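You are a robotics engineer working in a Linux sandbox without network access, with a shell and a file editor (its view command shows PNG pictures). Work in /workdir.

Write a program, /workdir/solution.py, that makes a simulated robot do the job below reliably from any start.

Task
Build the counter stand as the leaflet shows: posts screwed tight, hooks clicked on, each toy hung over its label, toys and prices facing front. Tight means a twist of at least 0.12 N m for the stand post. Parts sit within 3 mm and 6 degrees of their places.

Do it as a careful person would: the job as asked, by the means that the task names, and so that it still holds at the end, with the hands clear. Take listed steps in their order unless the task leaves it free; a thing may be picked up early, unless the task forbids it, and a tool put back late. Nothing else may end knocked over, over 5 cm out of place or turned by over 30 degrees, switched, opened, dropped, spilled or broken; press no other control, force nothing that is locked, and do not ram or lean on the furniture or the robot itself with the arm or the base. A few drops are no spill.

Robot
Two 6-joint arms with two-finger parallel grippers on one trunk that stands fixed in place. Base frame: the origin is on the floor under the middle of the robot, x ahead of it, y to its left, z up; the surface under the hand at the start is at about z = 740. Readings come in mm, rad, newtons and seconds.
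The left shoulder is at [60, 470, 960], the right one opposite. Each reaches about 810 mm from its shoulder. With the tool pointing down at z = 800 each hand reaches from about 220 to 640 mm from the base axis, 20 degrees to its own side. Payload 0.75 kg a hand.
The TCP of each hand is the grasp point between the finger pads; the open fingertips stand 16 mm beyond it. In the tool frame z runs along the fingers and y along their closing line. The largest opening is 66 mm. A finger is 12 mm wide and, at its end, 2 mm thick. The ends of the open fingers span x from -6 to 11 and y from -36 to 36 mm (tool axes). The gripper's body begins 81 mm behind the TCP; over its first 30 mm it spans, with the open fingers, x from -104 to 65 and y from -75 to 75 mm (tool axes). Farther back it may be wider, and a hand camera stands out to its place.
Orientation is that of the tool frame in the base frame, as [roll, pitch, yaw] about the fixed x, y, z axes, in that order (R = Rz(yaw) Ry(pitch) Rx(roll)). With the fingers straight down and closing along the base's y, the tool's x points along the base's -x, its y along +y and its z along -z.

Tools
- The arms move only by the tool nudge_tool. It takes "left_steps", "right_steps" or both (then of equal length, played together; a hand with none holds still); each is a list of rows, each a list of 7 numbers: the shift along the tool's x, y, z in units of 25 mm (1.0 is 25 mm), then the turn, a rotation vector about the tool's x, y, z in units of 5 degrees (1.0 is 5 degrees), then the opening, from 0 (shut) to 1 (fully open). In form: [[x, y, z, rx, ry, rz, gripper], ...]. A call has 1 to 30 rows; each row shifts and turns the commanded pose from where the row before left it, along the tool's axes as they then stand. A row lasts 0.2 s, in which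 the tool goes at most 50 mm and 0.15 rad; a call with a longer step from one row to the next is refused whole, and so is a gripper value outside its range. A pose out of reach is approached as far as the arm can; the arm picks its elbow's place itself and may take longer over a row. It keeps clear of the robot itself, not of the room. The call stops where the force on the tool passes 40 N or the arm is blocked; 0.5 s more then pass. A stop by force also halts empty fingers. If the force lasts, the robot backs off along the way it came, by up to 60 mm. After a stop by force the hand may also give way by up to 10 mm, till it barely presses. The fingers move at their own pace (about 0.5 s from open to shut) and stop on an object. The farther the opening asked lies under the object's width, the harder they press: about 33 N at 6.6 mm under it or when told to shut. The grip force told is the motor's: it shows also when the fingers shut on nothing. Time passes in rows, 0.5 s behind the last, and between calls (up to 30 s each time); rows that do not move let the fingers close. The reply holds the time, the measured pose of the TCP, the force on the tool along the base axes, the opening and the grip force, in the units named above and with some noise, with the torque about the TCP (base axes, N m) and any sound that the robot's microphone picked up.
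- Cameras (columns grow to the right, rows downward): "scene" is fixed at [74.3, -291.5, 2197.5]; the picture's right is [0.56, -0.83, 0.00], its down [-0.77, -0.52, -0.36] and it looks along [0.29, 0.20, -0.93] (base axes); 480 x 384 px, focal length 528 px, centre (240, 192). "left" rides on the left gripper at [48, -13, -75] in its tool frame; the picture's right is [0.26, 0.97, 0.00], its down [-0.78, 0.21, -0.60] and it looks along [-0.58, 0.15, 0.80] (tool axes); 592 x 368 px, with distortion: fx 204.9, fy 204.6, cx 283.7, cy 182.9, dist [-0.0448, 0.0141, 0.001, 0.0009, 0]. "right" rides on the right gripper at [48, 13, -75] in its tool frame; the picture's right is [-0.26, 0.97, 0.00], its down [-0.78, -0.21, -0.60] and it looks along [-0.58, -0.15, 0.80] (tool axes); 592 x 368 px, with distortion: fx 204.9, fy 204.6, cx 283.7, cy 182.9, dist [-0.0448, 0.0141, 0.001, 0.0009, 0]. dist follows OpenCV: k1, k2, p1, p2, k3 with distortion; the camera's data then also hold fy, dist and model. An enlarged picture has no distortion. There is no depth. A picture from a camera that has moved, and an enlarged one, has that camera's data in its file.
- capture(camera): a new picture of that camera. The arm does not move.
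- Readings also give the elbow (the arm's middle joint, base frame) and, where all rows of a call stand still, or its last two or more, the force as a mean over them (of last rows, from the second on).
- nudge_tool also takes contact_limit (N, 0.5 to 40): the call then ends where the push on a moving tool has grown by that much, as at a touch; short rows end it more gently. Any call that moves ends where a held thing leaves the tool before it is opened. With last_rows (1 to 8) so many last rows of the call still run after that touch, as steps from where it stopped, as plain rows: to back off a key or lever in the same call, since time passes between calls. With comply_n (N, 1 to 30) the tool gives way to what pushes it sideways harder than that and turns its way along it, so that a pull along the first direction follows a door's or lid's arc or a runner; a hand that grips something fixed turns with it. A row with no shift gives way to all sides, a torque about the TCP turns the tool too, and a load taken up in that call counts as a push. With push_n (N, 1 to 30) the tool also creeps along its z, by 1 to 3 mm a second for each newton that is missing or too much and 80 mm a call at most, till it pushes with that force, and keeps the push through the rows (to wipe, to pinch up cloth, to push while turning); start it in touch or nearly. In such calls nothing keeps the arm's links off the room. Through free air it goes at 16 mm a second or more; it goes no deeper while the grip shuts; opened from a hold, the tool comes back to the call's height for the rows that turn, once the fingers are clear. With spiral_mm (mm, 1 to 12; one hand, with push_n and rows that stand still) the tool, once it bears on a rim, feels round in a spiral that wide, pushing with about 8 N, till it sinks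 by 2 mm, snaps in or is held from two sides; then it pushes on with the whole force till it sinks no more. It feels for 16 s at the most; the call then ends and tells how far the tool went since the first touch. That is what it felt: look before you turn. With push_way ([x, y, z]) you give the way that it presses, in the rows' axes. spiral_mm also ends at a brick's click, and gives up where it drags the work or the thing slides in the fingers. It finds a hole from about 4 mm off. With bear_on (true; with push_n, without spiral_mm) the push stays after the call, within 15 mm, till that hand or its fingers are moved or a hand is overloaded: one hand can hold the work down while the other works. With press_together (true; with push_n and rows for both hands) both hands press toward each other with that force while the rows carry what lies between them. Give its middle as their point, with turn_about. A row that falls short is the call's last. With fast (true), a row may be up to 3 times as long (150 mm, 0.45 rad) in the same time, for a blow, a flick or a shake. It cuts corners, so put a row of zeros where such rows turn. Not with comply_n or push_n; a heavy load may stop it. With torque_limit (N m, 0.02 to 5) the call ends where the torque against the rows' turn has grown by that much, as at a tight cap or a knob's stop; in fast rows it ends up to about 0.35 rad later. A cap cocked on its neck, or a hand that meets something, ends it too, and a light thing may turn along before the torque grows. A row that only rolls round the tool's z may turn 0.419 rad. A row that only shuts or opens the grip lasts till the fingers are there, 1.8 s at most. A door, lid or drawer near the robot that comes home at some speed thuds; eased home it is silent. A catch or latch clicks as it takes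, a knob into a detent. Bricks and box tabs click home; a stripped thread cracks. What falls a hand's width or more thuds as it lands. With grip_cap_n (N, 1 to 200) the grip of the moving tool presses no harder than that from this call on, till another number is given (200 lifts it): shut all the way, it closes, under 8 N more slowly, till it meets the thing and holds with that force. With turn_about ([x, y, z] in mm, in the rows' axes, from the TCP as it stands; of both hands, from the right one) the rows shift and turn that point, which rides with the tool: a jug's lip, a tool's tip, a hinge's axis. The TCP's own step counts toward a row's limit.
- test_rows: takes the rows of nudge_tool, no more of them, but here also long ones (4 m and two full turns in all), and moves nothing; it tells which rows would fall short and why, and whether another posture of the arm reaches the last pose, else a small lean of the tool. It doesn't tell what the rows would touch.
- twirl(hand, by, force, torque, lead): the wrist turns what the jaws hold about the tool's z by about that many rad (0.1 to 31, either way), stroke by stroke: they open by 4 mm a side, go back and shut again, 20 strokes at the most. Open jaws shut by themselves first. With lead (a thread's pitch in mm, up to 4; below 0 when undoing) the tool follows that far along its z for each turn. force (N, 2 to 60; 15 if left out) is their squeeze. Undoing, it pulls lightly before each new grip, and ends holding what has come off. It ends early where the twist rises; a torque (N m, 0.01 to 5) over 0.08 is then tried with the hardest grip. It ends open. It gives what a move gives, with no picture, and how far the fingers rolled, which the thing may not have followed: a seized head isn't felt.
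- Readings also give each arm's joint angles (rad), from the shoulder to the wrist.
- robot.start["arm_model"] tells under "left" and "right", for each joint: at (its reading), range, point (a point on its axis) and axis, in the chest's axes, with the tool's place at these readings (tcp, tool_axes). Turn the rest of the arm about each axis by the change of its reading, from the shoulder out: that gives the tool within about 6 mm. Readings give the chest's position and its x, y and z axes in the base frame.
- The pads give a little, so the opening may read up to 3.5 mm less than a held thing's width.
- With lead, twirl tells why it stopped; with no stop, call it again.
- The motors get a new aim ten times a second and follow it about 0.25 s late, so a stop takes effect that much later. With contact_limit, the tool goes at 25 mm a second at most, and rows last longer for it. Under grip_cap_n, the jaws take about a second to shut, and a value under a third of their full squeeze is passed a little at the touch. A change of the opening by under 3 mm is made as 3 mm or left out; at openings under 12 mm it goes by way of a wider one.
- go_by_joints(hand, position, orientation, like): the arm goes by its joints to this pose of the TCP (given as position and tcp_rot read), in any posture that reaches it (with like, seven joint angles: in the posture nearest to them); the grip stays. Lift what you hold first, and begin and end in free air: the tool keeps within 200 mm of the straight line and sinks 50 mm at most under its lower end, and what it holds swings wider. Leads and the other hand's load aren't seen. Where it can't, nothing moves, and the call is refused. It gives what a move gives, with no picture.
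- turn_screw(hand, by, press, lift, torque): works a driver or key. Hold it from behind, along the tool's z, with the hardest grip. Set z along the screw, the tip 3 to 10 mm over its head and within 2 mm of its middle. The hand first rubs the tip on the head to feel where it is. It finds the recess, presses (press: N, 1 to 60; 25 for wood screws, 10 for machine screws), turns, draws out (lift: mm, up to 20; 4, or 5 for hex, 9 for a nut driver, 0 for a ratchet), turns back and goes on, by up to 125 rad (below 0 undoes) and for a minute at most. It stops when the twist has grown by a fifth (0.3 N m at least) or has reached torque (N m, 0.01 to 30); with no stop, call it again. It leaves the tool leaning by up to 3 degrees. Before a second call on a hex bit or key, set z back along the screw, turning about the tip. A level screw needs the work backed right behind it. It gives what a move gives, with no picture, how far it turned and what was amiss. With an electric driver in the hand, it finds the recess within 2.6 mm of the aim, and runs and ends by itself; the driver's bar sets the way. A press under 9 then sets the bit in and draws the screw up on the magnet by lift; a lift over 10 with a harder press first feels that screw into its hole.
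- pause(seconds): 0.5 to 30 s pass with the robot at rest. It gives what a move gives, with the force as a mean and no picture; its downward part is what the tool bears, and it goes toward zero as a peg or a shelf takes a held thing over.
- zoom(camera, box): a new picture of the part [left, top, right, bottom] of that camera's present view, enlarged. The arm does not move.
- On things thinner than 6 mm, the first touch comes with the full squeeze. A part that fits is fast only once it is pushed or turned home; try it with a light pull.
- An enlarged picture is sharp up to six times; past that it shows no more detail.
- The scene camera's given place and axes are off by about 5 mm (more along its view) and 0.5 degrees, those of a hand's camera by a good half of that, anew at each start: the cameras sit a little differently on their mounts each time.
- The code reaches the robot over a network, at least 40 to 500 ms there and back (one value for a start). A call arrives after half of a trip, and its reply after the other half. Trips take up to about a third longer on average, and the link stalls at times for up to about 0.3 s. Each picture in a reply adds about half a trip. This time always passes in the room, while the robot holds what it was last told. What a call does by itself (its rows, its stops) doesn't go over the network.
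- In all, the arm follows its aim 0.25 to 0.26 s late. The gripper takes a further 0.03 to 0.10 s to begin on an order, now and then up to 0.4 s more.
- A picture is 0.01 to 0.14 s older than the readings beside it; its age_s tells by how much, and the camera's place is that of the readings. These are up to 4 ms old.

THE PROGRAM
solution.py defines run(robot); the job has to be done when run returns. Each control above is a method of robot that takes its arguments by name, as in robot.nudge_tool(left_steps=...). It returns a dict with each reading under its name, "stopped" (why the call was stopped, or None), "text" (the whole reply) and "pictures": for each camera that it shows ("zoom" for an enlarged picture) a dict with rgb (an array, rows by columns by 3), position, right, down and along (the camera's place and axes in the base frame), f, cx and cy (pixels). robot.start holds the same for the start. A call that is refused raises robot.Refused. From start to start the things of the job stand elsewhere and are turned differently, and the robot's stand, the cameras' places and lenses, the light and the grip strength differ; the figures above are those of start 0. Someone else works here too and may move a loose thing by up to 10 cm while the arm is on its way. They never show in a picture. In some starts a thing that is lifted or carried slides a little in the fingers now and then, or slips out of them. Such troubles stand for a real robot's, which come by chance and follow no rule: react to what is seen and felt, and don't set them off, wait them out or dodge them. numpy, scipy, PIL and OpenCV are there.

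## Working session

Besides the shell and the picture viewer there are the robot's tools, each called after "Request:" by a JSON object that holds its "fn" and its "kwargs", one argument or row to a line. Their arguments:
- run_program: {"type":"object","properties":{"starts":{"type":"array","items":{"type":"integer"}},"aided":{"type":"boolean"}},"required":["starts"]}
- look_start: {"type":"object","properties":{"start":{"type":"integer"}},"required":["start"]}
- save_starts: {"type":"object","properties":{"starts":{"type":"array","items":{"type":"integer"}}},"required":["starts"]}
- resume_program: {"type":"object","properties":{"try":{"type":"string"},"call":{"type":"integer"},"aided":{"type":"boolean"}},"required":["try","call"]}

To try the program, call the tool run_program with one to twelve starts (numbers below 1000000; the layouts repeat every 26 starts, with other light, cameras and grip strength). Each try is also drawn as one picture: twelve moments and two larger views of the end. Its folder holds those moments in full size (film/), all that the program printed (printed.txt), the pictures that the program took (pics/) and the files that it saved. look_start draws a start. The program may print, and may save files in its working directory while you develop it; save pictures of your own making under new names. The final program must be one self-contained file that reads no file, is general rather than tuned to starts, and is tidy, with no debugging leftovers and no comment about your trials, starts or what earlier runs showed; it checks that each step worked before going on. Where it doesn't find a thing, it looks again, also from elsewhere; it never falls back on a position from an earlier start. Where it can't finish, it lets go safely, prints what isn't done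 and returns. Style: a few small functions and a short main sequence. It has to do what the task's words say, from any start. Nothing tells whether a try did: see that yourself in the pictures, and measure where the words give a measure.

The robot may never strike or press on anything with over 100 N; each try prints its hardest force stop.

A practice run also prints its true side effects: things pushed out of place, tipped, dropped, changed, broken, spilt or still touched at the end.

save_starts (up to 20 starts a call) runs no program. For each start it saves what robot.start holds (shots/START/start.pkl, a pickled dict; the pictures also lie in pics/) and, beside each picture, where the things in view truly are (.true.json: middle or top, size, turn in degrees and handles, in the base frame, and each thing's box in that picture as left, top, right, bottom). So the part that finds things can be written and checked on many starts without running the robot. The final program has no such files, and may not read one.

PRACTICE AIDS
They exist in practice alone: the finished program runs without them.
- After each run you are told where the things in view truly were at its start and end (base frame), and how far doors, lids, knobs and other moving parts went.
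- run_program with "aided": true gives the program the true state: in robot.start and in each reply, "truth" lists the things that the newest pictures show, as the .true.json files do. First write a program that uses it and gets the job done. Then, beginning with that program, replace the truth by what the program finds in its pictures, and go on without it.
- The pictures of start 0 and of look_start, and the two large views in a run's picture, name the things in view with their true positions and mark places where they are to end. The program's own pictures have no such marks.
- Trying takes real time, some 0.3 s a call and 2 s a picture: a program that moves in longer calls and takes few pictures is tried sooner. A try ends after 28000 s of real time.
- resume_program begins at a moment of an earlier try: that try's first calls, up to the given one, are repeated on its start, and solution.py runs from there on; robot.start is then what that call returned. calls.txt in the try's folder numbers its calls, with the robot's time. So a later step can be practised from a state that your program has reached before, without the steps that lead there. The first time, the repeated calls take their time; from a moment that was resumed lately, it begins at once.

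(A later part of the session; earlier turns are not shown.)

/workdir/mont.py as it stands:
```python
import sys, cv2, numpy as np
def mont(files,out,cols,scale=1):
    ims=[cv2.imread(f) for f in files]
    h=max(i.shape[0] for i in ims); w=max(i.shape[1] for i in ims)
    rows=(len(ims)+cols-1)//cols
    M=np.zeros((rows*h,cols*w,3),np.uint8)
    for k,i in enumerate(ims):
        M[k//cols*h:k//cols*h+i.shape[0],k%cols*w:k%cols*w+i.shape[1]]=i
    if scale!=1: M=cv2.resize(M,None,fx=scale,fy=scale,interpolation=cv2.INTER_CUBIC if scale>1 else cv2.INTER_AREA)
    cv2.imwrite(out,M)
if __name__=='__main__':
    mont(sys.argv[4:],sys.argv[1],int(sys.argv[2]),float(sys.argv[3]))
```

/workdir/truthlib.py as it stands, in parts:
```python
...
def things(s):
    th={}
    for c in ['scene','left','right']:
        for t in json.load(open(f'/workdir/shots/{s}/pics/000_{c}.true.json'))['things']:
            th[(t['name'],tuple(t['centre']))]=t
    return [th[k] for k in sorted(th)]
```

View /workdir/tmp/a.png

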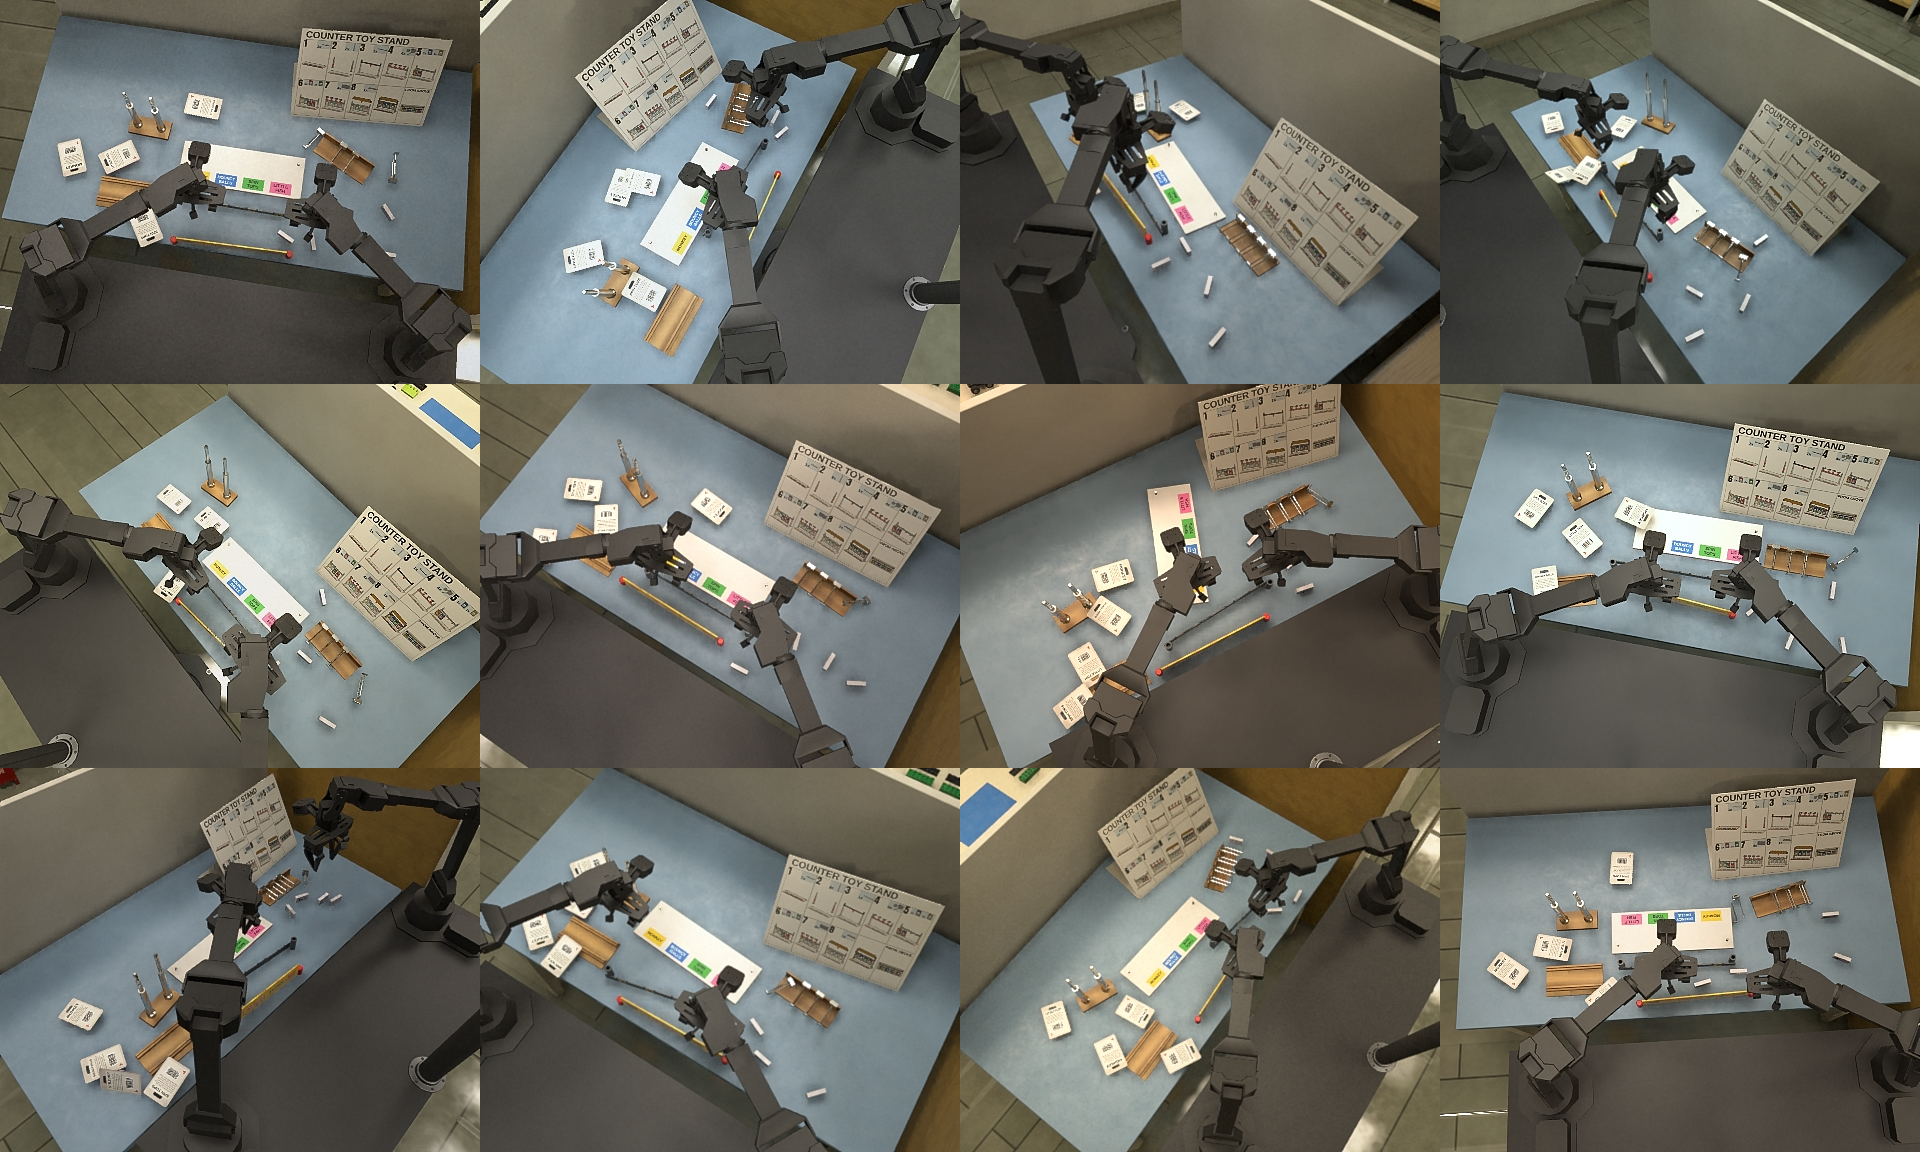

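View /workdir/tmp/b.png

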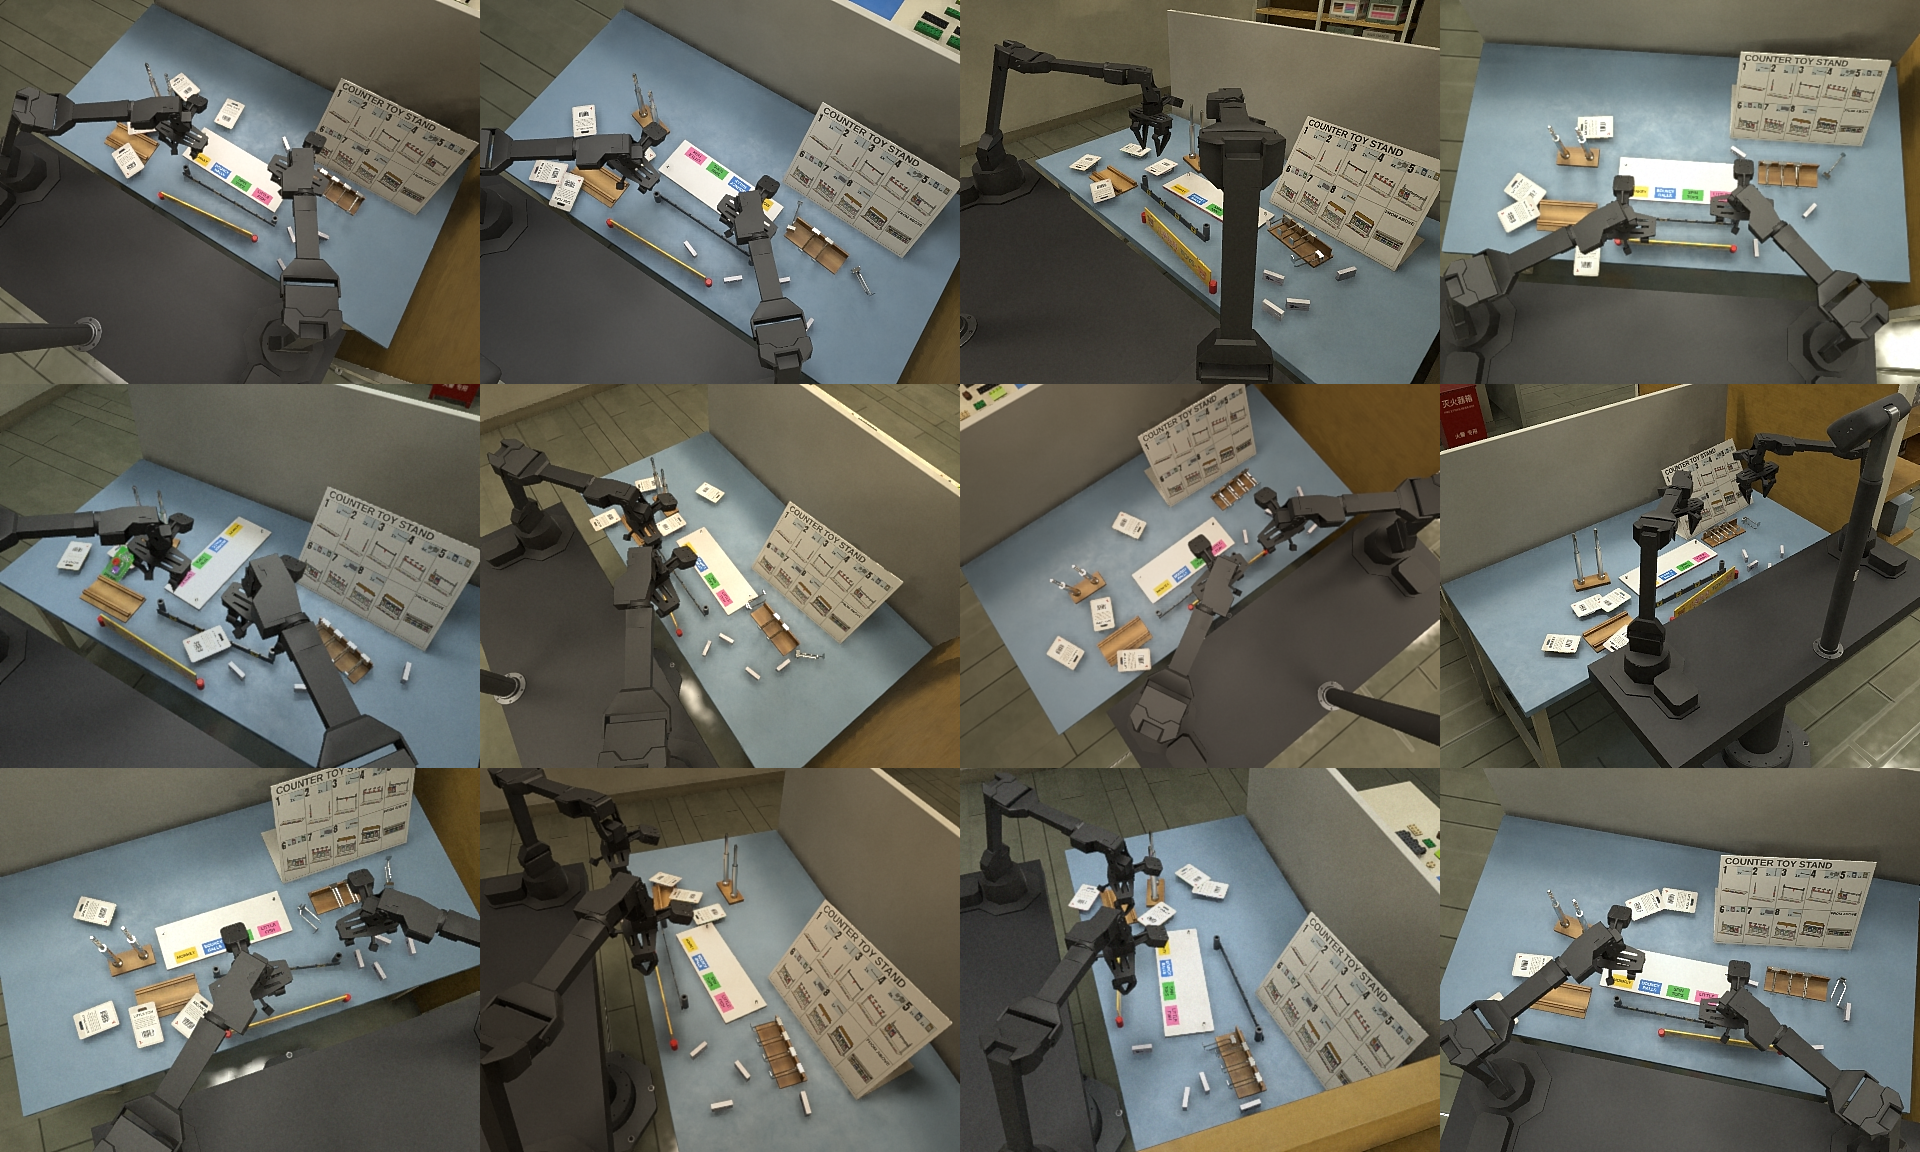

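```bash
cd /workdir; cat > solution.py <<'E'
import numpy as np, cv2, time, os, sys
def run(robot):
    def T(n,f,**k):
        t=time.time()
        try: r=f(**k)
        except robot.Refused as e:
            print(n,'REFUSED',e); return
        print('==',n,'real %.2f'%(time.time()-t),list(r.get('pictures',{})),[k for k in r if k not in robot.start]); print(r['text']); return r
    print(os.cpu_count(), sys.version, os.getcwd())
    t=time.time(); a=np.random.rand(1000,1000); [a@a for _ in range(10)]; print('mm',time.time()-t)
    T('move',robot.nudge_tool,left_steps=[[0,0,1,0,0,0,1]]*3)
    T('still',robot.nudge_tool,left_steps=[[0,0,0,0,0,0,1]]*30)
    T('pause',robot.pause,seconds=10)
    T('cap',robot.capture,camera='left')
    T('zoom',robot.zoom,camera='left',box=[200,100,400,224])
    T('zoom',robot.zoom,camera='left',box=[0,0,592,368])
    T('test',robot.test_rows,left_steps=[[-30,0,0,0,0,0,1]])
    T('gbj',robot.go_by_joints,hand='left',position=[400,300,900],orientation=[3.1416,0,3.1416])
    T('small',robot.nudge_tool,left_steps=[[0.04,0,0,0,0,0,1]])
    T('twirl',robot.twirl,hand='left',by=3.0)
E
```

```text
(no output)
```

Request:
{"fn": "run_program", "kwargs": {
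  "starts": [5]
}}

```text
start 5: the program ran to its end; ended at 26 s after 10 calls; force stops 0; side effects: none; picture: runs/005_start5/film.png
truly, at the start (base frame, mm): stand base middle [525.0, 50.0, 752.0], turned -90.0 degrees; hook bar middle [410.0, 50.0, 765.0], turned -90.0 degrees; yellow toy card middle [592.0, 489.0, 751.0], turned -10.0 degrees; blue toy card middle [269.0, 470.0, 751.0], turned 88.0 degrees; green toy card middle [666.0, 324.0, 751.0], turned 69.0 degrees; pink toy card middle [458.0, 490.0, 755.0], turned -112.0 degrees; price ticket holder middle [285.0, -294.0, 753.0], turned -50.0 degrees; price ticket holder middle [463.0, -347.0, 753.0], turned -50.0 degrees; price ticket holder middle [454.0, -262.0, 753.0], turned 33.0 degrees; price ticket holder middle [274.0, -98.0, 753.0], turned -94.0 degrees; header sign middle [322.0, 50.0, 770.0], turned -90.0 degrees; stand post middle [585.0, 413.0, 864.0], turned -90.0 degrees; stand post middle [585.0, 337.0, 864.0], turned -90.0 degrees; display hook middle [587.0, -162.0, 750.0], turned 164.0 degrees; display hook middle [556.0, -262.0, 782.0], turned -90.0 degrees; display hook middle [556.0, -308.0, 782.0], turned -90.0 degrees
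truly, at the end (base frame, mm): stand base middle [525.0, 50.0, 752.0], turned -90.0 degrees; hook bar middle [410.0, 50.0, 765.0], turned -90.0 degrees; yellow toy card middle [592.0, 489.0, 751.0], turned -10.0 degrees; blue toy card middle [269.0, 470.0, 751.0], turned 88.0 degrees; green toy card middle [666.0, 324.0, 751.0], turned 69.0 degrees; pink toy card middle [458.0, 490.0, 755.0], turned -112.0 degrees; price ticket holder middle [285.0, -294.0, 753.0], turned -50.0 degrees; price ticket holder middle [463.0, -347.0, 753.0], turned -50.0 degrees; price ticket holder middle [454.0, -262.0, 753.0], turned 33.0 degrees; price ticket holder middle [274.0, -98.0, 753.0], turned -94.0 degrees; header sign middle [322.0, 50.0, 770.0], turned -90.0 degrees; stand post middle [585.0, 413.0, 864.0], turned -90.0 degrees; stand post middle [585.0, 337.0, 864.0], turned -90.0 degrees; display hook middle [587.0, -162.0, 750.0], turned 164.0 degrees; display hook middle [556.0, -262.0, 782.0], turned -90.0 degrees; display hook middle [556.0, -308.0, 782.0], turned -90.0 degrees
sture reaches the last pose from here)
== gbj real 0.34 [] []
t: 20.3
left_position: [398.9, 299.8, 897.6]
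left_tcp_rot: [3.138, -0.011, 3.142]
left_wrist_force: [-0.4, -0.1, 1.7]
left_moment: [0.0, 0.03, 0.06]
left_width: 66.0
left_gripper_force: 0.1
left_joint angles: [0.464, 0.202, 0.0, 1.869, 0.002, 1.08, 0.464]
left_elbow: [166.0, 417.1, 1242.1]
right_position: [341.3, -84.7, 969.6]
right_tcp_rot: [-3.126, -0.014, -3.135]
right_wrist_force: [0.1, 0.3, -0.2]
right_moment: [-0.02, 0.0, 0.02]
right_width: 66.0
right_gripper_force: 0.0
right_joint angles: [0.939, 0.447, 0.0, 1.241, 0.002, 1.475, 0.932]
right_elbow: [168.2, -322.0, 1205.0]
chest position: [0.2, -0.0, 960.0]
chest axes: [[1.0, 0.0, 0.0], [0.0, 1.0, 0.0], [0.0, 0.0, 1.0]]
== small real 0.25 [] ["left joints allow a turn about the tool's z of"]
t: 21.1
left_position: [397.9, 300.2, 896.3]
left_tcp_rot: [3.136, -0.012, 3.142]
left_wrist_force: [0.9, -1.2, 1.3]
left_moment: [-0.03, -0.02, 0.03]
left_width: 66.0
left_gripper_force: 0.0
left_joint angles: [0.464, 0.204, 0.0, 1.874, 0.002, 1.079, 0.463]
left_elbow: [166.0, 417.1, 1242.1]
right_position: [341.3, -84.7, 969.6]
right_tcp_rot: [-3.126, -0.014, -3.135]
right_wrist_force: [0.6, 1.6, 1.5]
right_moment: [-0.02, -0.02, -0.01]
right_width: 66.0
right_gripper_force: 0.1
right_joint angles: [0.939, 0.447, 0.0, 1.241, 0.002, 1.475, 0.932]
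right_elbow: [168.2, -322.0, 1205.0]
left joints allow a turn about the tool's z of: [3.491, -2.443]
chest position: [0.2, -0.0, 960.0]
chest axes: [[1.0, 0.0, 0.0], [0.0, 1.0, 0.0], [0.0, 0.0, 1.0]]
== twirl real 1.42 [] ['left_mean force', 'right_mean force', 'fingers rolled', 'strokes']
t: 25.6
left_position: [396.4, 301.7, 894.2]
left_tcp_rot: [3.131, -0.016, 3.14]
left_wrist_force: [0.6, -0.1, 0.4]
left_mean force: [0.15, -0.19, 0.14]
left_moment: [0.03, -0.05, 0.02]
left_width: 0.0
left_gripper_force: 3.2
left_joint angles: [0.464, 0.204, 0.0, 1.883, -0.002, 1.075, 0.463]
left_elbow: [166.0, 417.1, 1242.1]
right_position: [341.3, -84.7, 969.5]
right_tcp_rot: [-3.126, -0.014, -3.135]
right_wrist_force: [0.8, 0.1, 0.0]
right_mean force: [0.21, 0.25, 0.12]
right_moment: [-0.02, 0.0, 0.01]
right_width: 66.0
right_gripper_force: 0.0
right_joint angles: [0.939, 0.447, 0.0, 1.241, 0.002, 1.475, 0.932]
right_elbow: [168.2, -322.0, 1205.0]
chest position: [0.2, -0.0, 960.0]
chest axes: [[1.0, 0.0, 0.0], [0.0, 1.0, 0.0], [0.0, 0.0, 1.0]]
fingers rolled: 0.0
strokes: 0
stopped: the jaws are shut, and hold nothing
```

```bash
cd /workdir; d=$(ls -d runs/* | tail -1); cat $d/printed.txt | grep -v "^right_\|^chest"
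```

```text
2 3.13.15 (main, Aug  5 2026, 12:25:43) [GCC 15.3.0] /workdir/runs/005_start5
mm 0.3110373020172119
== move real 0.50 [] ["left joints allow a turn about the tool's z of"]
t: 1.5
left_position: [360.4, 211.8, 952.3]
left_tcp_rot: [3.133, -0.008, 3.14]
left_wrist_force: [0.1, -0.5, 0.3]
left_moment: [0.05, 0.01, 0.03]
left_width: 66.0
left_gripper_force: 0.0
left_joint angles: [0.71, 0.183, 0.0, 1.7, 0.0, 1.271, 0.707]
left_elbow: [145.9, 395.9, 1243.8]
left joints allow a turn about the tool's z of: [3.665, -2.269]
== still real 1.61 [] ['left_mean force', 'right_mean force', "left joints allow a turn about the tool's z of"]
t: 8.1
left_position: [360.2, 212.3, 950.8]
left_tcp_rot: [3.131, -0.01, 3.14]
left_wrist_force: [-0.5, 0.3, 0.3]
left_mean force: [0.12, -0.26, 1.37]
left_moment: [0.05, 0.0, 0.0]
left_width: 66.0
left_gripper_force: 0.0
left_joint angles: [0.709, 0.183, 0.0, 1.703, 0.0, 1.269, 0.707]
left_elbow: [145.9, 395.9, 1243.8]
left joints allow a turn about the tool's z of: [3.665, -2.269]
== pause real 2.78 [] ['left_mean force', 'right_mean force']
t: 18.7
left_position: [359.6, 212.9, 949.7]
left_tcp_rot: [3.129, -0.014, 3.14]
left_wrist_force: [-1.7, -0.3, 1.1]
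left_mean force: [-0.31, 0.06, 0.86]
left_moment: [0.03, 0.02, 0.03]
left_width: 66.0
left_gripper_force: 0.3
left_joint angles: [0.709, 0.185, 0.0, 1.707, 0.002, 1.269, 0.705]
left_elbow: [145.9, 395.9, 1243.8]
== cap real 0.63 ['left'] ['taken']
taken
== zoom real 0.44 ['zoom'] ['2.91 times; it has an f, cx and cy of its own']
2.91 times; it has an f, cx and cy of its own
== zoom real 0.38 ['zoom'] ['0.97 times; it has an f, cx and cy of its own']
0.97 times; it has an f, cx and cy of its own
== test real 0.15 [] ['left hand would fall short']
left hand would fall short: row 1 (row 1: the arm is stretched; short by 538.0 mm and 0.0 rad; no clear posture reaches the last pose from here)
== gbj real 0.34 [] []
t: 20.3
left_position: [398.9, 299.8, 897.6]
left_tcp_rot: [3.138, -0.011, 3.142]
left_wrist_force: [-0.4, -0.1, 1.7]
left_moment: [0.0, 0.03, 0.06]
left_width: 66.0
left_gripper_force: 0.1
left_joint angles: [0.464, 0.202, 0.0, 1.869, 0.002, 1.08, 0.464]
left_elbow: [166.0, 417.1, 1242.1]
== small real 0.25 [] ["left joints allow a turn about the tool's z of"]
t: 21.1
left_position: [397.9, 300.2, 896.3]
left_tcp_rot: [3.136, -0.012, 3.142]
left_wrist_force: [0.9, -1.2, 1.3]
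left_moment: [-0.03, -0.02, 0.03]
left_width: 66.0
left_gripper_force: 0.0
left_joint angles: [0.464, 0.204, 0.0, 1.874, 0.002, 1.079, 0.463]
left_elbow: [166.0, 417.1, 1242.1]
left joints allow a turn about the tool's z of: [3.491, -2.443]
== twirl real 1.42 [] ['left_mean force', 'right_mean force', 'fingers rolled', 'strokes']
t: 25.6
left_position: [396.4, 301.7, 894.2]
left_tcp_rot: [3.131, -0.016, 3.14]
left_wrist_force: [0.6, -0.1, 0.4]
left_mean force: [0.15, -0.19, 0.14]
left_moment: [0.03, -0.05, 0.02]
left_width: 0.0
left_gripper_force: 3.2
left_joint angles: [0.464, 0.204, 0.0, 1.883, -0.002, 1.075, 0.463]
left_elbow: [166.0, 417.1, 1242.1]
fingers rolled: 0.0
strokes: 0
stopped: the jaws are shut, and hold nothing
```

```bash
mkdir -p /workdir/dev; cd /workdir
cat > dev/k0.py <<'E'
import numpy as np, cv2, pickle, json
from scipy.spatial.transform import Rotation as Rot
def rv(v): return cv2.Rodrigues(np.asarray(v,float))[0]
def lg(R): return Rot.from_matrix(R).as_rotvec()
def Rx(a): return rv([a,0,0])
def Ry(a): return rv([0,a,0])
def Rz(a): return rv([0,0,a])
def pose(p=(0,0,0),R=np.eye(3)):
    T=np.eye(4);T[:3,:3]=R;T[:3,3]=p;return T
inv=np.linalg.inv
def unit(v): v=np.asarray(v,float); return v/np.linalg.norm(v)
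def app(T,P): return np.asarray(P,float)@T[:3,:3].T+T[:3,3]
SG={'left':-1,'right':1}
LO=np.array([-3.054,-1.815,0.035,-3.054,-1.8326,-3.054]);HI=np.array([3.054,1.2217,3.1067,3.054,2.199,3.054])
def frames(side,q):
    s=SG[side]
    A=pose([60,-470*s,960],Rz(s*q[0]));B=A@pose(R=Ry(q[1]));C=B@pose([59.55,0,300],Ry(q[2]))
    D=C@pose([0,0,300],Rz(s*q[3]));E=D@pose(R=Ry(q[4]));F=E@pose([0,0,199.7],Rz(s*q[5]))
    return [A,B,C,D,E,F]
def fk(side,q): return frames(side,q)[-1]
wrap=lambda a:(a+np.pi)%(2*np.pi)-np.pi
def ik(side,T,near=None):
    s=SG[side]; w=T[:3,3]-199.7*T[:3,2]-[60,-470*s,960]
    L=np.hypot(59.55,300);o=np.arctan2(59.55,300);d=np.linalg.norm(w)
    c=(d*d-L*L-9e4)/(2*L*300)
    if abs(c)>1: return None
    e=np.arccos(c); q1=np.arctan2(w[1],w[0])
    q2=np.arctan2(np.hypot(w[0],w[1]),w[2])-np.arctan2(300*np.sin(e),L+300*np.cos(e))-o; q3=e+o
    M=(Rz(q1)@Ry(q2+q3)).T@T[:3,:3]; out=[]
    for g in (1,-1):
        q=np.array([s*q1,q2,q3,s*np.arctan2(g*M[1,2],g*M[0,2]),g*np.arccos(np.clip(M[2,2],-1,1)),s*np.arctan2(g*M[2,1],-g*M[2,0])])
        if (q>LO).all() and (q<HI).all(): out.append(q)
    if not out: return None
    return out[0] if near is None else min(out,key=lambda q:np.abs(q-near).sum())
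def read(r,side): return pose(r[side+'_position'],Rot.from_euler('xyz',r[side+'_tcp_rot']).as_matrix())
def joints(r,side): return np.delete(r[side+'_joint angles'],2)
def campose(p): 
    R=np.array([p['right'],p['down'],p['along']]).T
    u,_,v=np.linalg.svd(R); return pose(p['position'],u@v)
def lookat(eye,at,up):
    z=unit(np.subtract(at,eye));x=unit(np.cross(z,up));return pose(eye,np.array([x,np.cross(z,x),z]).T)
class Arm:
    def __init__(s,robot,side):
        s.robot=robot;s.side=side;s.r=robot.start;s.cmd=read(s.r,side);s.g=1
        if side in s.r.get('pictures',{}): s.mount=inv(s.cmd)@campose(s.r['pictures'][side])
    @property
    def T(s): return read(s.r,s.side)
    @property
    def q(s): return joints(s.r,s.side)
    def jump(s,T,q=None):
        if q is None: q=ik(s.side,T,s.q)
        s.r=s.robot.go_by_joints(hand=s.side,position=T[:3,3].tolist(),orientation=Rot.from_matrix(T[:3,:3]).as_euler('xyz').tolist(),like=np.insert(q,2,0).tolist());s.cmd=T.copy();return s.r
    def rows(s,Ts,**k):
        rows=[]
        for T in Ts:
            D=inv(s.cmd)@T;rows.append([*(D[:3,3]/25),*(lg(D[:3,:3])/np.radians(5)),s.g]);s.cmd=T.copy()
        for i in range(0,len(rows),30):
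            s.r=s.robot.nudge_tool(**{s.side+'_steps':[[float(x) for x in r] for r in rows[i:i+30]]},**k)
            if s.r['stopped']: print('STOP',s.r['stopped']);break
        return s.r
    def line(s,T,step=30,ang=0.12,**k):
        A=s.cmd;w=lg(A[:3,:3].T@T[:3,:3]);d=T[:3,3]-A[:3,3]
        n=int(max(1,np.ceil(np.linalg.norm(d)/step),np.ceil(np.linalg.norm(w)/ang)))
        return s.rows([pose(A[:3,3]+d*i/n,A[:3,:3]@rv(w*i/n)) for i in range(1,n+1)],**k)
    def jline(s,T):
        q0=ik(s.side,s.cmd,s.q);q1=ik(s.side,T,q0);n=int(np.abs(q1-q0).sum()/0.07)+1
        return s.rows([fk(s.side,q0+(q1-q0)*i/n) for i in range(1,n+1)])
    def grip(s,w): s.g=w/66; return s.rows([s.cmd])
def load(f):
    p=json.load(open(f[:-4]+'.json')); p['bgr']=cv2.imread(f); return p
def proj(p,P,T=None):
    T=campose(p) if T is None else T
    X=app(inv(T),P);x=X[...,0]/X[...,2];y=X[...,1]/X[...,2]
    if p.get('dist') is not None:
        k1,k2,p1,p2,k3=p['dist'];r=x*x+y*y;g=1+k1*r+k2*r*r+k3*r**3
        x,y=x*g+2*p1*x*y+p2*(r+2*x*x),y*g+p1*(r+2*y*y)+2*p2*x*y
    return np.stack([p['f']*x+p['cx'],p.get('fy',p['f'])*y+p['cy']],-1)
E
python3 - <<'E'
import sys;sys.path.insert(0,'/workdir/dev')
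from k0 import *
np.set_printoptions(precision=3,suppress=True,linewidth=200)
for s in [0,1,2,3,25]:
    d=pickle.load(open(f'/workdir/shots/{s}/start.pkl','rb'))
    for side in SG:
        m=d['arm_model'][side];T=fk(side,np.delete(m['at'],2))
        M=inv(read(d,side))@campose(d['pictures'][side]);p=d['pictures'][side]
        print(T[:3,3]-m['tcp']-[0,0,960],np.abs(T[:3,:3]-np.array(m['tool_axes']).T).max().round(4),ik(side,read(d,side))-joints(d,side),M[:3,3],lg(M[:3,:3]),p['f'],p['fy'],p['cx'],p['cy'],p['dist'],p['rgb'].shape,d['chest position'])
E
```

```text
[-0.071  0.03   0.027] 0.0009 [ 0.     0.     0.    -0.002 -0.001  0.002] [ 48.378 -12.161 -74.708] [-0.543 -0.418  1.265] 204.9 204.6 283.7 182.9 [-0.045  0.014  0.001  0.001  0.   ] (368, 592, 3) [0.1, 0.1, 959.9]
[-0.044 -0.002  0.096] 0.0009 [ 0.002  0.001 -0.    -0.003  0.001  0.001] [ 48.544  12.893 -75.185] [-0.448 -0.581  1.761] 204.9 204.6 283.7 182.9 [-0.045  0.014  0.001  0.001  0.   ] (368, 592, 3) [0.1, 0.1, 959.9]
[-0.13   0.038 -0.021] 0.0009 [ 0.001 -0.    -0.001 -0.     0.     0.   ] [ 47.595 -12.981 -74.695] [-0.544 -0.417  1.266] 204.9 204.6 283.7 182.9 [-0.045  0.014  0.001  0.001  0.   ] (368, 592, 3) [0.0, 0.0, 959.9]
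[-0.064 -0.035  0.065] 0.0009 [ 0.    -0.001  0.001 -0.     0.001  0.002] [ 47.406  13.141 -75.487] [-0.449 -0.581  1.76 ] 204.9 204.6 283.7 182.9 [-0.045  0.014  0.001  0.001  0.   ] (368, 592, 3) [0.0, 0.0, 959.9]
[-0.03   0.057  0.011] 0.0009 [ 0.001  0.001 -0.002  0.     0.001  0.002] [ 48.801 -12.157 -74.85 ] [-0.545 -0.421  1.264] 204.9 204.6 283.7 182.9 [-0.045  0.014  0.001  0.001  0.   ] (368, 592, 3) [-0.0, 0.0, 960.0]
[-0.041 -0.013  0.113] 0.0008 [ 0.    -0.    -0.002 -0.002 -0.001 -0.   ] [ 48.776  12.547 -75.248] [-0.449 -0.583  1.761] 204.9 204.6 283.7 182.9 [-0.045  0.014  0.001  0.001  0.   ] (368, 592, 3) [-0.0, 0.0, 960.0]
[-0.041  0.007  0.041] 0.0009 [ 0.001  0.    -0.001 -0.     0.001  0.002] [ 48.478 -13.185 -74.834] [-0.544 -0.42   1.263] 204.9 204.6 283.7 182.9 [-0.045  0.014  0.001  0.001  0.   ] (368, 592, 3) [0.1, -0.1, 960.0]
[-0.031  0.008 -0.021] 0.0008 [ 0.001 -0.     0.001 -0.    -0.     0.002] [ 47.778  12.291 -75.194] [-0.45  -0.583  1.758] 204.9 204.6 283.7 182.9 [-0.045  0.014  0.001  0.001  0.   ] (368, 592, 3) [0.1, -0.1, 960.0]
[-0.081  0.015 -0.001] 0.0008 [-0.     0.001 -0.    -0.001 -0.001  0.001] [ 48.098 -13.404 -74.852] [-0.543 -0.418  1.264] 204.9 204.6 283.7 182.9 [-0.045  0.014  0.001  0.001  0.   ] (368, 592, 3) [-0.0, -0.1, 960.1]
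[-0.128 -0.003  0.113] 0.0008 [-0.     0.001 -0.001  0.001  0.001 -0.   ] [ 47.583  12.34  -75.61 ] [-0.45  -0.584  1.76 ] 204.9 204.6 283.7 182.9 [-0.045  0.014  0.001  0.001  0.   ] (368, 592, 3) [-0.0, -0.1, 960.1]
```

```bash
cd /workdir; cat > dev/ex.py <<'E'
from k0 import *
DOWN=Ry(np.pi)
def park(side): return pose([250,-560*SG[side],1120],DOWN@Rz(0))
GP=np.array([[x,y,-z] for z in (81,130) for x in (-104,80) for y in(-75,75)]+[[0,36,16],[0,-36,16]])
def clear(side,T,posts,zmin=815):
    P=app(T,GP); P=np.vstack([P,(P[:,None]+P[None]).reshape(-1,3)/2])
    if P[:,2].min()<zmin: return False
    for p in posts:
        if ((np.hypot(P[:,0]-p[0],P[:,1]-p[1])<70)&(P[:,2]<1000)).any(): return False
    if ((P[:,0]>640)&(P[:,1]<-20)).any() or (P[:,0]<170).any(): return False
    return True
def pathclear(a,T,posts,zmin=815):
    q0=ik(a.side,a.cmd,a.q);q1=ik(a.side,T,q0)
    if q1 is None or q1[4]<0.3 or q1[2]<0.5 or q1[1]>1.15: return False
    return all(clear(a.side,fk(a.side,q0+(q1-q0)*t),posts,zmin) for t in np.linspace(0,1,20)[1:])
def zoomat(robot,cam,pic,P,k):
    u=proj(pic,np.array(P,float));h,w=pic['rgb'].shape[:2]
    u=np.clip(u,[w/k/2,h/k/2],[w-w/k/2,h-h/k/2])
    return robot.zoom(camera=cam,box=[float(x) for x in(u[0]-w/k/2,u[1]-h/k/2,u[0]+w/k/2,u[1]+h/k/2)])['pictures']['zoom']
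E
cat > solution.py <<'E'
import sys;sys.path.insert(0,'/workdir/dev')
from ex import *
def run(robot):
    rng=np.random.default_rng(0);data=[]
    tr=robot.start['truth'];base=[t for t in tr if t['name']=='stand base'][0];posts=[t['centre'] for t in tr if t['name']=='stand post']
    A={s:Arm(robot,s) for s in SG}
    for s,a in A.items(): a.line(pose(a.T[:3,3]+[0,0,60],DOWN));a.jump(park(s))
    sc=robot.capture(camera='scene')['pictures']['scene']
    scene=[sc,zoomat(robot,'scene',sc,base['centre'],3)]
    for s,a in A.items():
        n=0
        while n<45:
            at=np.array(base['centre'])+[0,-SG[s]*rng.uniform(0,100),0]
            eye=np.array([rng.uniform(230,600),-SG[s]*rng.uniform(-100,450),rng.uniform(900,1200)])
            C=lookat(eye,at,[0,0,-1])@pose(R=Rz(rng.uniform(-2,2)))
            T=C@inv(a.mount)
            if not pathclear(a,T,posts): continue
            a.jline(T);a.rows([a.cmd]*3);n+=1
            p=robot.capture(camera=s)['pictures'][s]
            data.append(dict(side=s,cmd=T,r=a.r,pic=p))
        a.jline(pose([300,-SG[s]*250,1100],DOWN));a.jline(park(s))
    pickle.dump(dict(data=data,scene=scene,truth=tr),open('data.pkl','wb'))
E
```

```text
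(no output)
```

Request:
{"fn": "run_program", "kwargs": {
  "starts": [5,21,31],
  "aided": true
}}

```text
start 5: the program ran to its end; ended at 1267 s after 395 calls; force stops 0; side effects: none; picture: runs/006_start5/film.png
truly, at the start (base frame, mm): stand base middle [525.0, 50.0, 752.0], turned -90.0 degrees; hook bar middle [410.0, 50.0, 765.0], turned -90.0 degrees; yellow toy card middle [592.0, 489.0, 751.0], turned -10.0 degrees; blue toy card middle [269.0, 470.0, 751.0], turned 88.0 degrees; green toy card middle [666.0, 324.0, 751.0], turned 69.0 degrees; pink toy card middle [458.0, 490.0, 755.0], turned -112.0 degrees; price ticket holder middle [285.0, -294.0, 753.0], turned -50.0 degrees; price ticket holder middle [463.0, -347.0, 753.0], turned -50.0 degrees; price ticket holder middle [454.0, -262.0, 753.0], turned 33.0 degrees; price ticket holder middle [274.0, -98.0, 753.0], turned -94.0 degrees; header sign middle [322.0, 50.0, 770.0], turned -90.0 degrees; stand post middle [585.0, 413.0, 864.0], turned -90.0 degrees; stand post middle [585.0, 337.0, 864.0], turned -90.0 degrees; display hook middle [587.0, -162.0, 750.0], turned 164.0 degrees; display hook middle [556.0, -262.0, 782.0], turned -90.0 degrees; display hook middle [556.0, -308.0, 782.0], turned -90.0 degrees
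truly, at the end (base frame, mm): stand base middle [525.0, 50.0, 752.0], turned -90.0 degrees; hook bar middle [410.0, 50.0, 765.0], turned -90.0 degrees; yellow toy card middle [592.0, 489.0, 751.0], turned -10.0 degrees; blue toy card middle [269.0, 470.0, 751.0], turned 88.0 degrees; green toy card middle [666.0, 324.0, 751.0], turned 69.0 degrees; pink toy card middle [458.0, 490.0, 755.0], turned -112.0 degrees; price ticket holder middle [285.0, -294.0, 753.0], turned -50.0 degrees; price ticket holder middle [463.0, -347.0, 753.0], turned -50.0 degrees; price ticket holder middle [454.0, -262.0, 753.0], turned 33.0 degrees; price ticket holder middle [274.0, -98.0, 753.0], turned -94.0 degrees; header sign middle [322.0, 50.0, 770.0], turned -90.0 degrees; stand post middle [585.0, 413.0, 864.0], turned -90.0 degrees; stand post middle [585.0, 337.0, 864.0], turned -90.0 degrees; display hook middle [587.0, -162.0, 750.0], turned 164.0 degrees; display hook middle [556.0, -262.0, 782.0], turned -90.0 degrees; display hook middle [556.0, -308.0, 782.0], turned -90.0 degrees

start 21: the program ran to its end; ended at 1217 s after 393 calls; force stops 0; side effects: none; picture: runs/006_start21/film.png
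truly, at the start (base frame, mm): stand base middle [525.0, -50.0, 752.0], turned -90.0 degrees; hook bar middle [410.0, -50.0, 765.0], turned -90.0 degrees; yellow toy card middle [685.0, 230.0, 751.0], turned -174.0 degrees; blue toy card middle [386.0, 428.0, 752.0], turned 34.0 degrees; green toy card middle [271.0, 207.0, 751.0], turned 92.0 degrees; pink toy card middle [458.0, 420.0, 751.0], turned 150.0 degrees; price ticket holder middle [329.0, -289.0, 753.0], turned -174.0 degrees; price ticket holder middle [392.0, -362.0, 753.0], turned -170.0 degrees; price ticket holder middle [455.0, -449.0, 753.0], turned 139.0 degrees; price ticket holder middle [630.0, -227.0, 753.0], turned 57.0 degrees; header sign middle [322.0, -50.0, 770.0], turned -90.0 degrees; stand post middle [585.0, 313.0, 864.0], turned -90.0 degrees; stand post middle [585.0, 237.0, 864.0], turned -90.0 degrees; display hook middle [556.0, -316.0, 782.0], turned -90.0 degrees; display hook middle [556.0, -362.0, 782.0], turned -90.0 degrees; display hook middle [556.0, -408.0, 782.0], turned -90.0 degrees
truly, at the end (base frame, mm): stand base middle [525.0, -50.0, 752.0], turned -90.0 degrees; hook bar middle [410.0, -50.0, 765.0], turned -90.0 degrees; yellow toy card middle [685.0, 230.0, 751.0], turned -174.0 degrees; blue toy card middle [386.0, 428.0, 752.0], turned 34.0 degrees; green toy card middle [271.0, 207.0, 751.0], turned 92.0 degrees; pink toy card middle [458.0, 420.0, 751.0], turned 150.0 degrees; price ticket holder middle [329.0, -289.0, 753.0], turned -174.0 degrees; price ticket holder middle [392.0, -362.0, 753.0], turned -170.0 degrees; price ticket holder middle [455.0, -449.0, 753.0], turned 139.0 degrees; price ticket holder middle [630.0, -227.0, 753.0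], turned 57.0 degrees; header sign middle [322.0, -50.0, 770.0], turned -90.0 degrees; stand post middle [585.0, 313.0, 864.0], turned -90.0 degrees; stand post middle [585.0, 237.0, 864.0], turned -90.0 degrees; display hook middle [556.0, -316.0, 782.0], turned -90.0 degrees; display hook middle [556.0, -362.0, 782.0], turned -90.0 degrees; display hook middle [556.0, -408.0, 782.0], turned -90.0 degrees

start 31: the program ran to its end; ended at 1296 s after 395 calls; force stops 0; side effects: none; picture: runs/006_start31/film.png
truly, at the start (base frame, mm): stand base middle [525.0, 50.0, 752.0], turned -90.0 degrees; hook bar middle [410.0, 50.0, 765.0], turned -90.0 degrees; yellow toy card middle [592.0, 489.0, 751.0], turned -10.0 degrees; blue toy card middle [269.0, 470.0, 751.0], turned 88.0 degrees; green toy card middle [666.0, 324.0, 751.0], turned 69.0 degrees; pink toy card middle [458.0, 490.0, 755.0], turned -112.0 degrees; price ticket holder middle [285.0, -294.0, 753.0], turned -50.0 degrees; price ticket holder middle [463.0, -347.0, 753.0], turned -50.0 degrees; price ticket holder middle [454.0, -262.0, 753.0], turned 33.0 degrees; header sign middle [322.0, 50.0, 770.0], turned -90.0 degrees; stand post middle [585.0, 413.0, 864.0], turned -90.0 degrees; stand post middle [585.0, 337.0, 864.0], turned -90.0 degrees; display hook middle [587.0, -162.0, 750.0], turned 164.0 degrees; display hook middle [556.0, -262.0, 782.0], turned -90.0 degrees; display hook middle [556.0, -308.0, 782.0], turned -90.0 degrees; display hook middle [560.0, -442.0, 762.0], turned 89.0 degrees
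truly, at the end (base frame, mm): stand base middle [525.0, 50.0, 752.0], turned -90.0 degrees; hook bar middle [410.0, 50.0, 765.0], turned -90.0 degrees; yellow toy card middle [592.0, 489.0, 751.0], turned -10.0 degrees; blue toy card middle [269.0, 470.0, 751.0], turned 88.0 degrees; green toy card middle [666.0, 324.0, 751.0], turned 69.0 degrees; pink toy card middle [458.0, 490.0, 755.0], turned -112.0 degrees; price ticket holder middle [285.0, -294.0, 753.0], turned -50.0 degrees; price ticket holder middle [463.0, -347.0, 753.0], turned -50.0 degrees; price ticket holder middle [454.0, -262.0, 753.0], turned 33.0 degrees; price ticket holder middle [274.0, -98.0, 753.0], turned -94.0 degrees; header sign middle [322.0, 50.0, 770.0], turned -90.0 degrees; stand post middle [585.0, 413.0, 864.0], turned -90.0 degrees; stand post middle [585.0, 337.0, 864.0], turned -90.0 degrees; display hook middle [587.0, -162.0, 750.0], turned 164.0 degrees; display hook middle [556.0, -262.0, 782.0], turned -90.0 degrees; display hook middle [560.0, -442.0, 762.0], turned 89.0 degrees
```

```bash
cd /workdir; ls -l --time-style=full-iso runs/*/data.pkl; d=$(ls -d runs/*start5 | tail -1); python3 mont.py tmp/a.png 3 1 $d/pics/{003,004,005,006,060,061}_*.png
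```

```text
-rw-r--r-- 1 agent agent 60376835 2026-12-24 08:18:39.854591387 +0000 runs/006_start21/data.pkl
-rw-r--r-- 1 agent agent 60376905 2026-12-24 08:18:58.189009951 +0000 runs/006_start31/data.pkl
-rw-r--r-- 1 agent agent 60376836 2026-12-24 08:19:06.305010293 +0000 runs/006_start5/data.pkl[ WARN:0@0.007] global loadsave.cpp:275 findDecoder imread_('runs/006_start5/pics/003_*.png'): can't open/read file: check file path/integrity
[ WARN:0@0.007] global loadsave.cpp:275 findDecoder imread_('runs/006_start5/pics/004_*.png'): can't open/read file: check file path/integrity
[ WARN:0@0.007] global loadsave.cpp:275 findDecoder imread_('runs/006_start5/pics/005_*.png'): can't open/read file: check file path/integrity
[ WARN:0@0.012] global loadsave.cpp:275 findDecoder imread_('runs/006_start5/pics/060_*.png'): can't open/read file: check file path/integrity
[ WARN:0@0.012] global loadsave.cpp:275 findDecoder imread_('runs/006_start5/pics/061_*.png'): can't open/read file: check file path/integrity
Traceback (most recent call last):
  File "/workdir/mont.py", line 12, in <module>
    mont(sys.argv[4:],sys.argv[1],int(sys.argv[2]),float(sys.argv[3]))
    ~~~~^^^^^^^^^^^^^^^^^^^^^^^^^^^^^^^^^^^^^^^^^^^^^^^^^^^^^^^^^^^^^^
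  File "/workdir/mont.py", line 4, in mont
    h=max(i.shape[0] for i in ims); w=max(i.shape[1] for i in ims)
  File "/workdir/mont.py", line 4, in <genexpr>
    h=max(i.shape[0] for i in ims); w=max(i.shape[1] for i in ims)
          ^^^^^^^
AttributeError: 'NoneType' object has no attribute 'shape'
```

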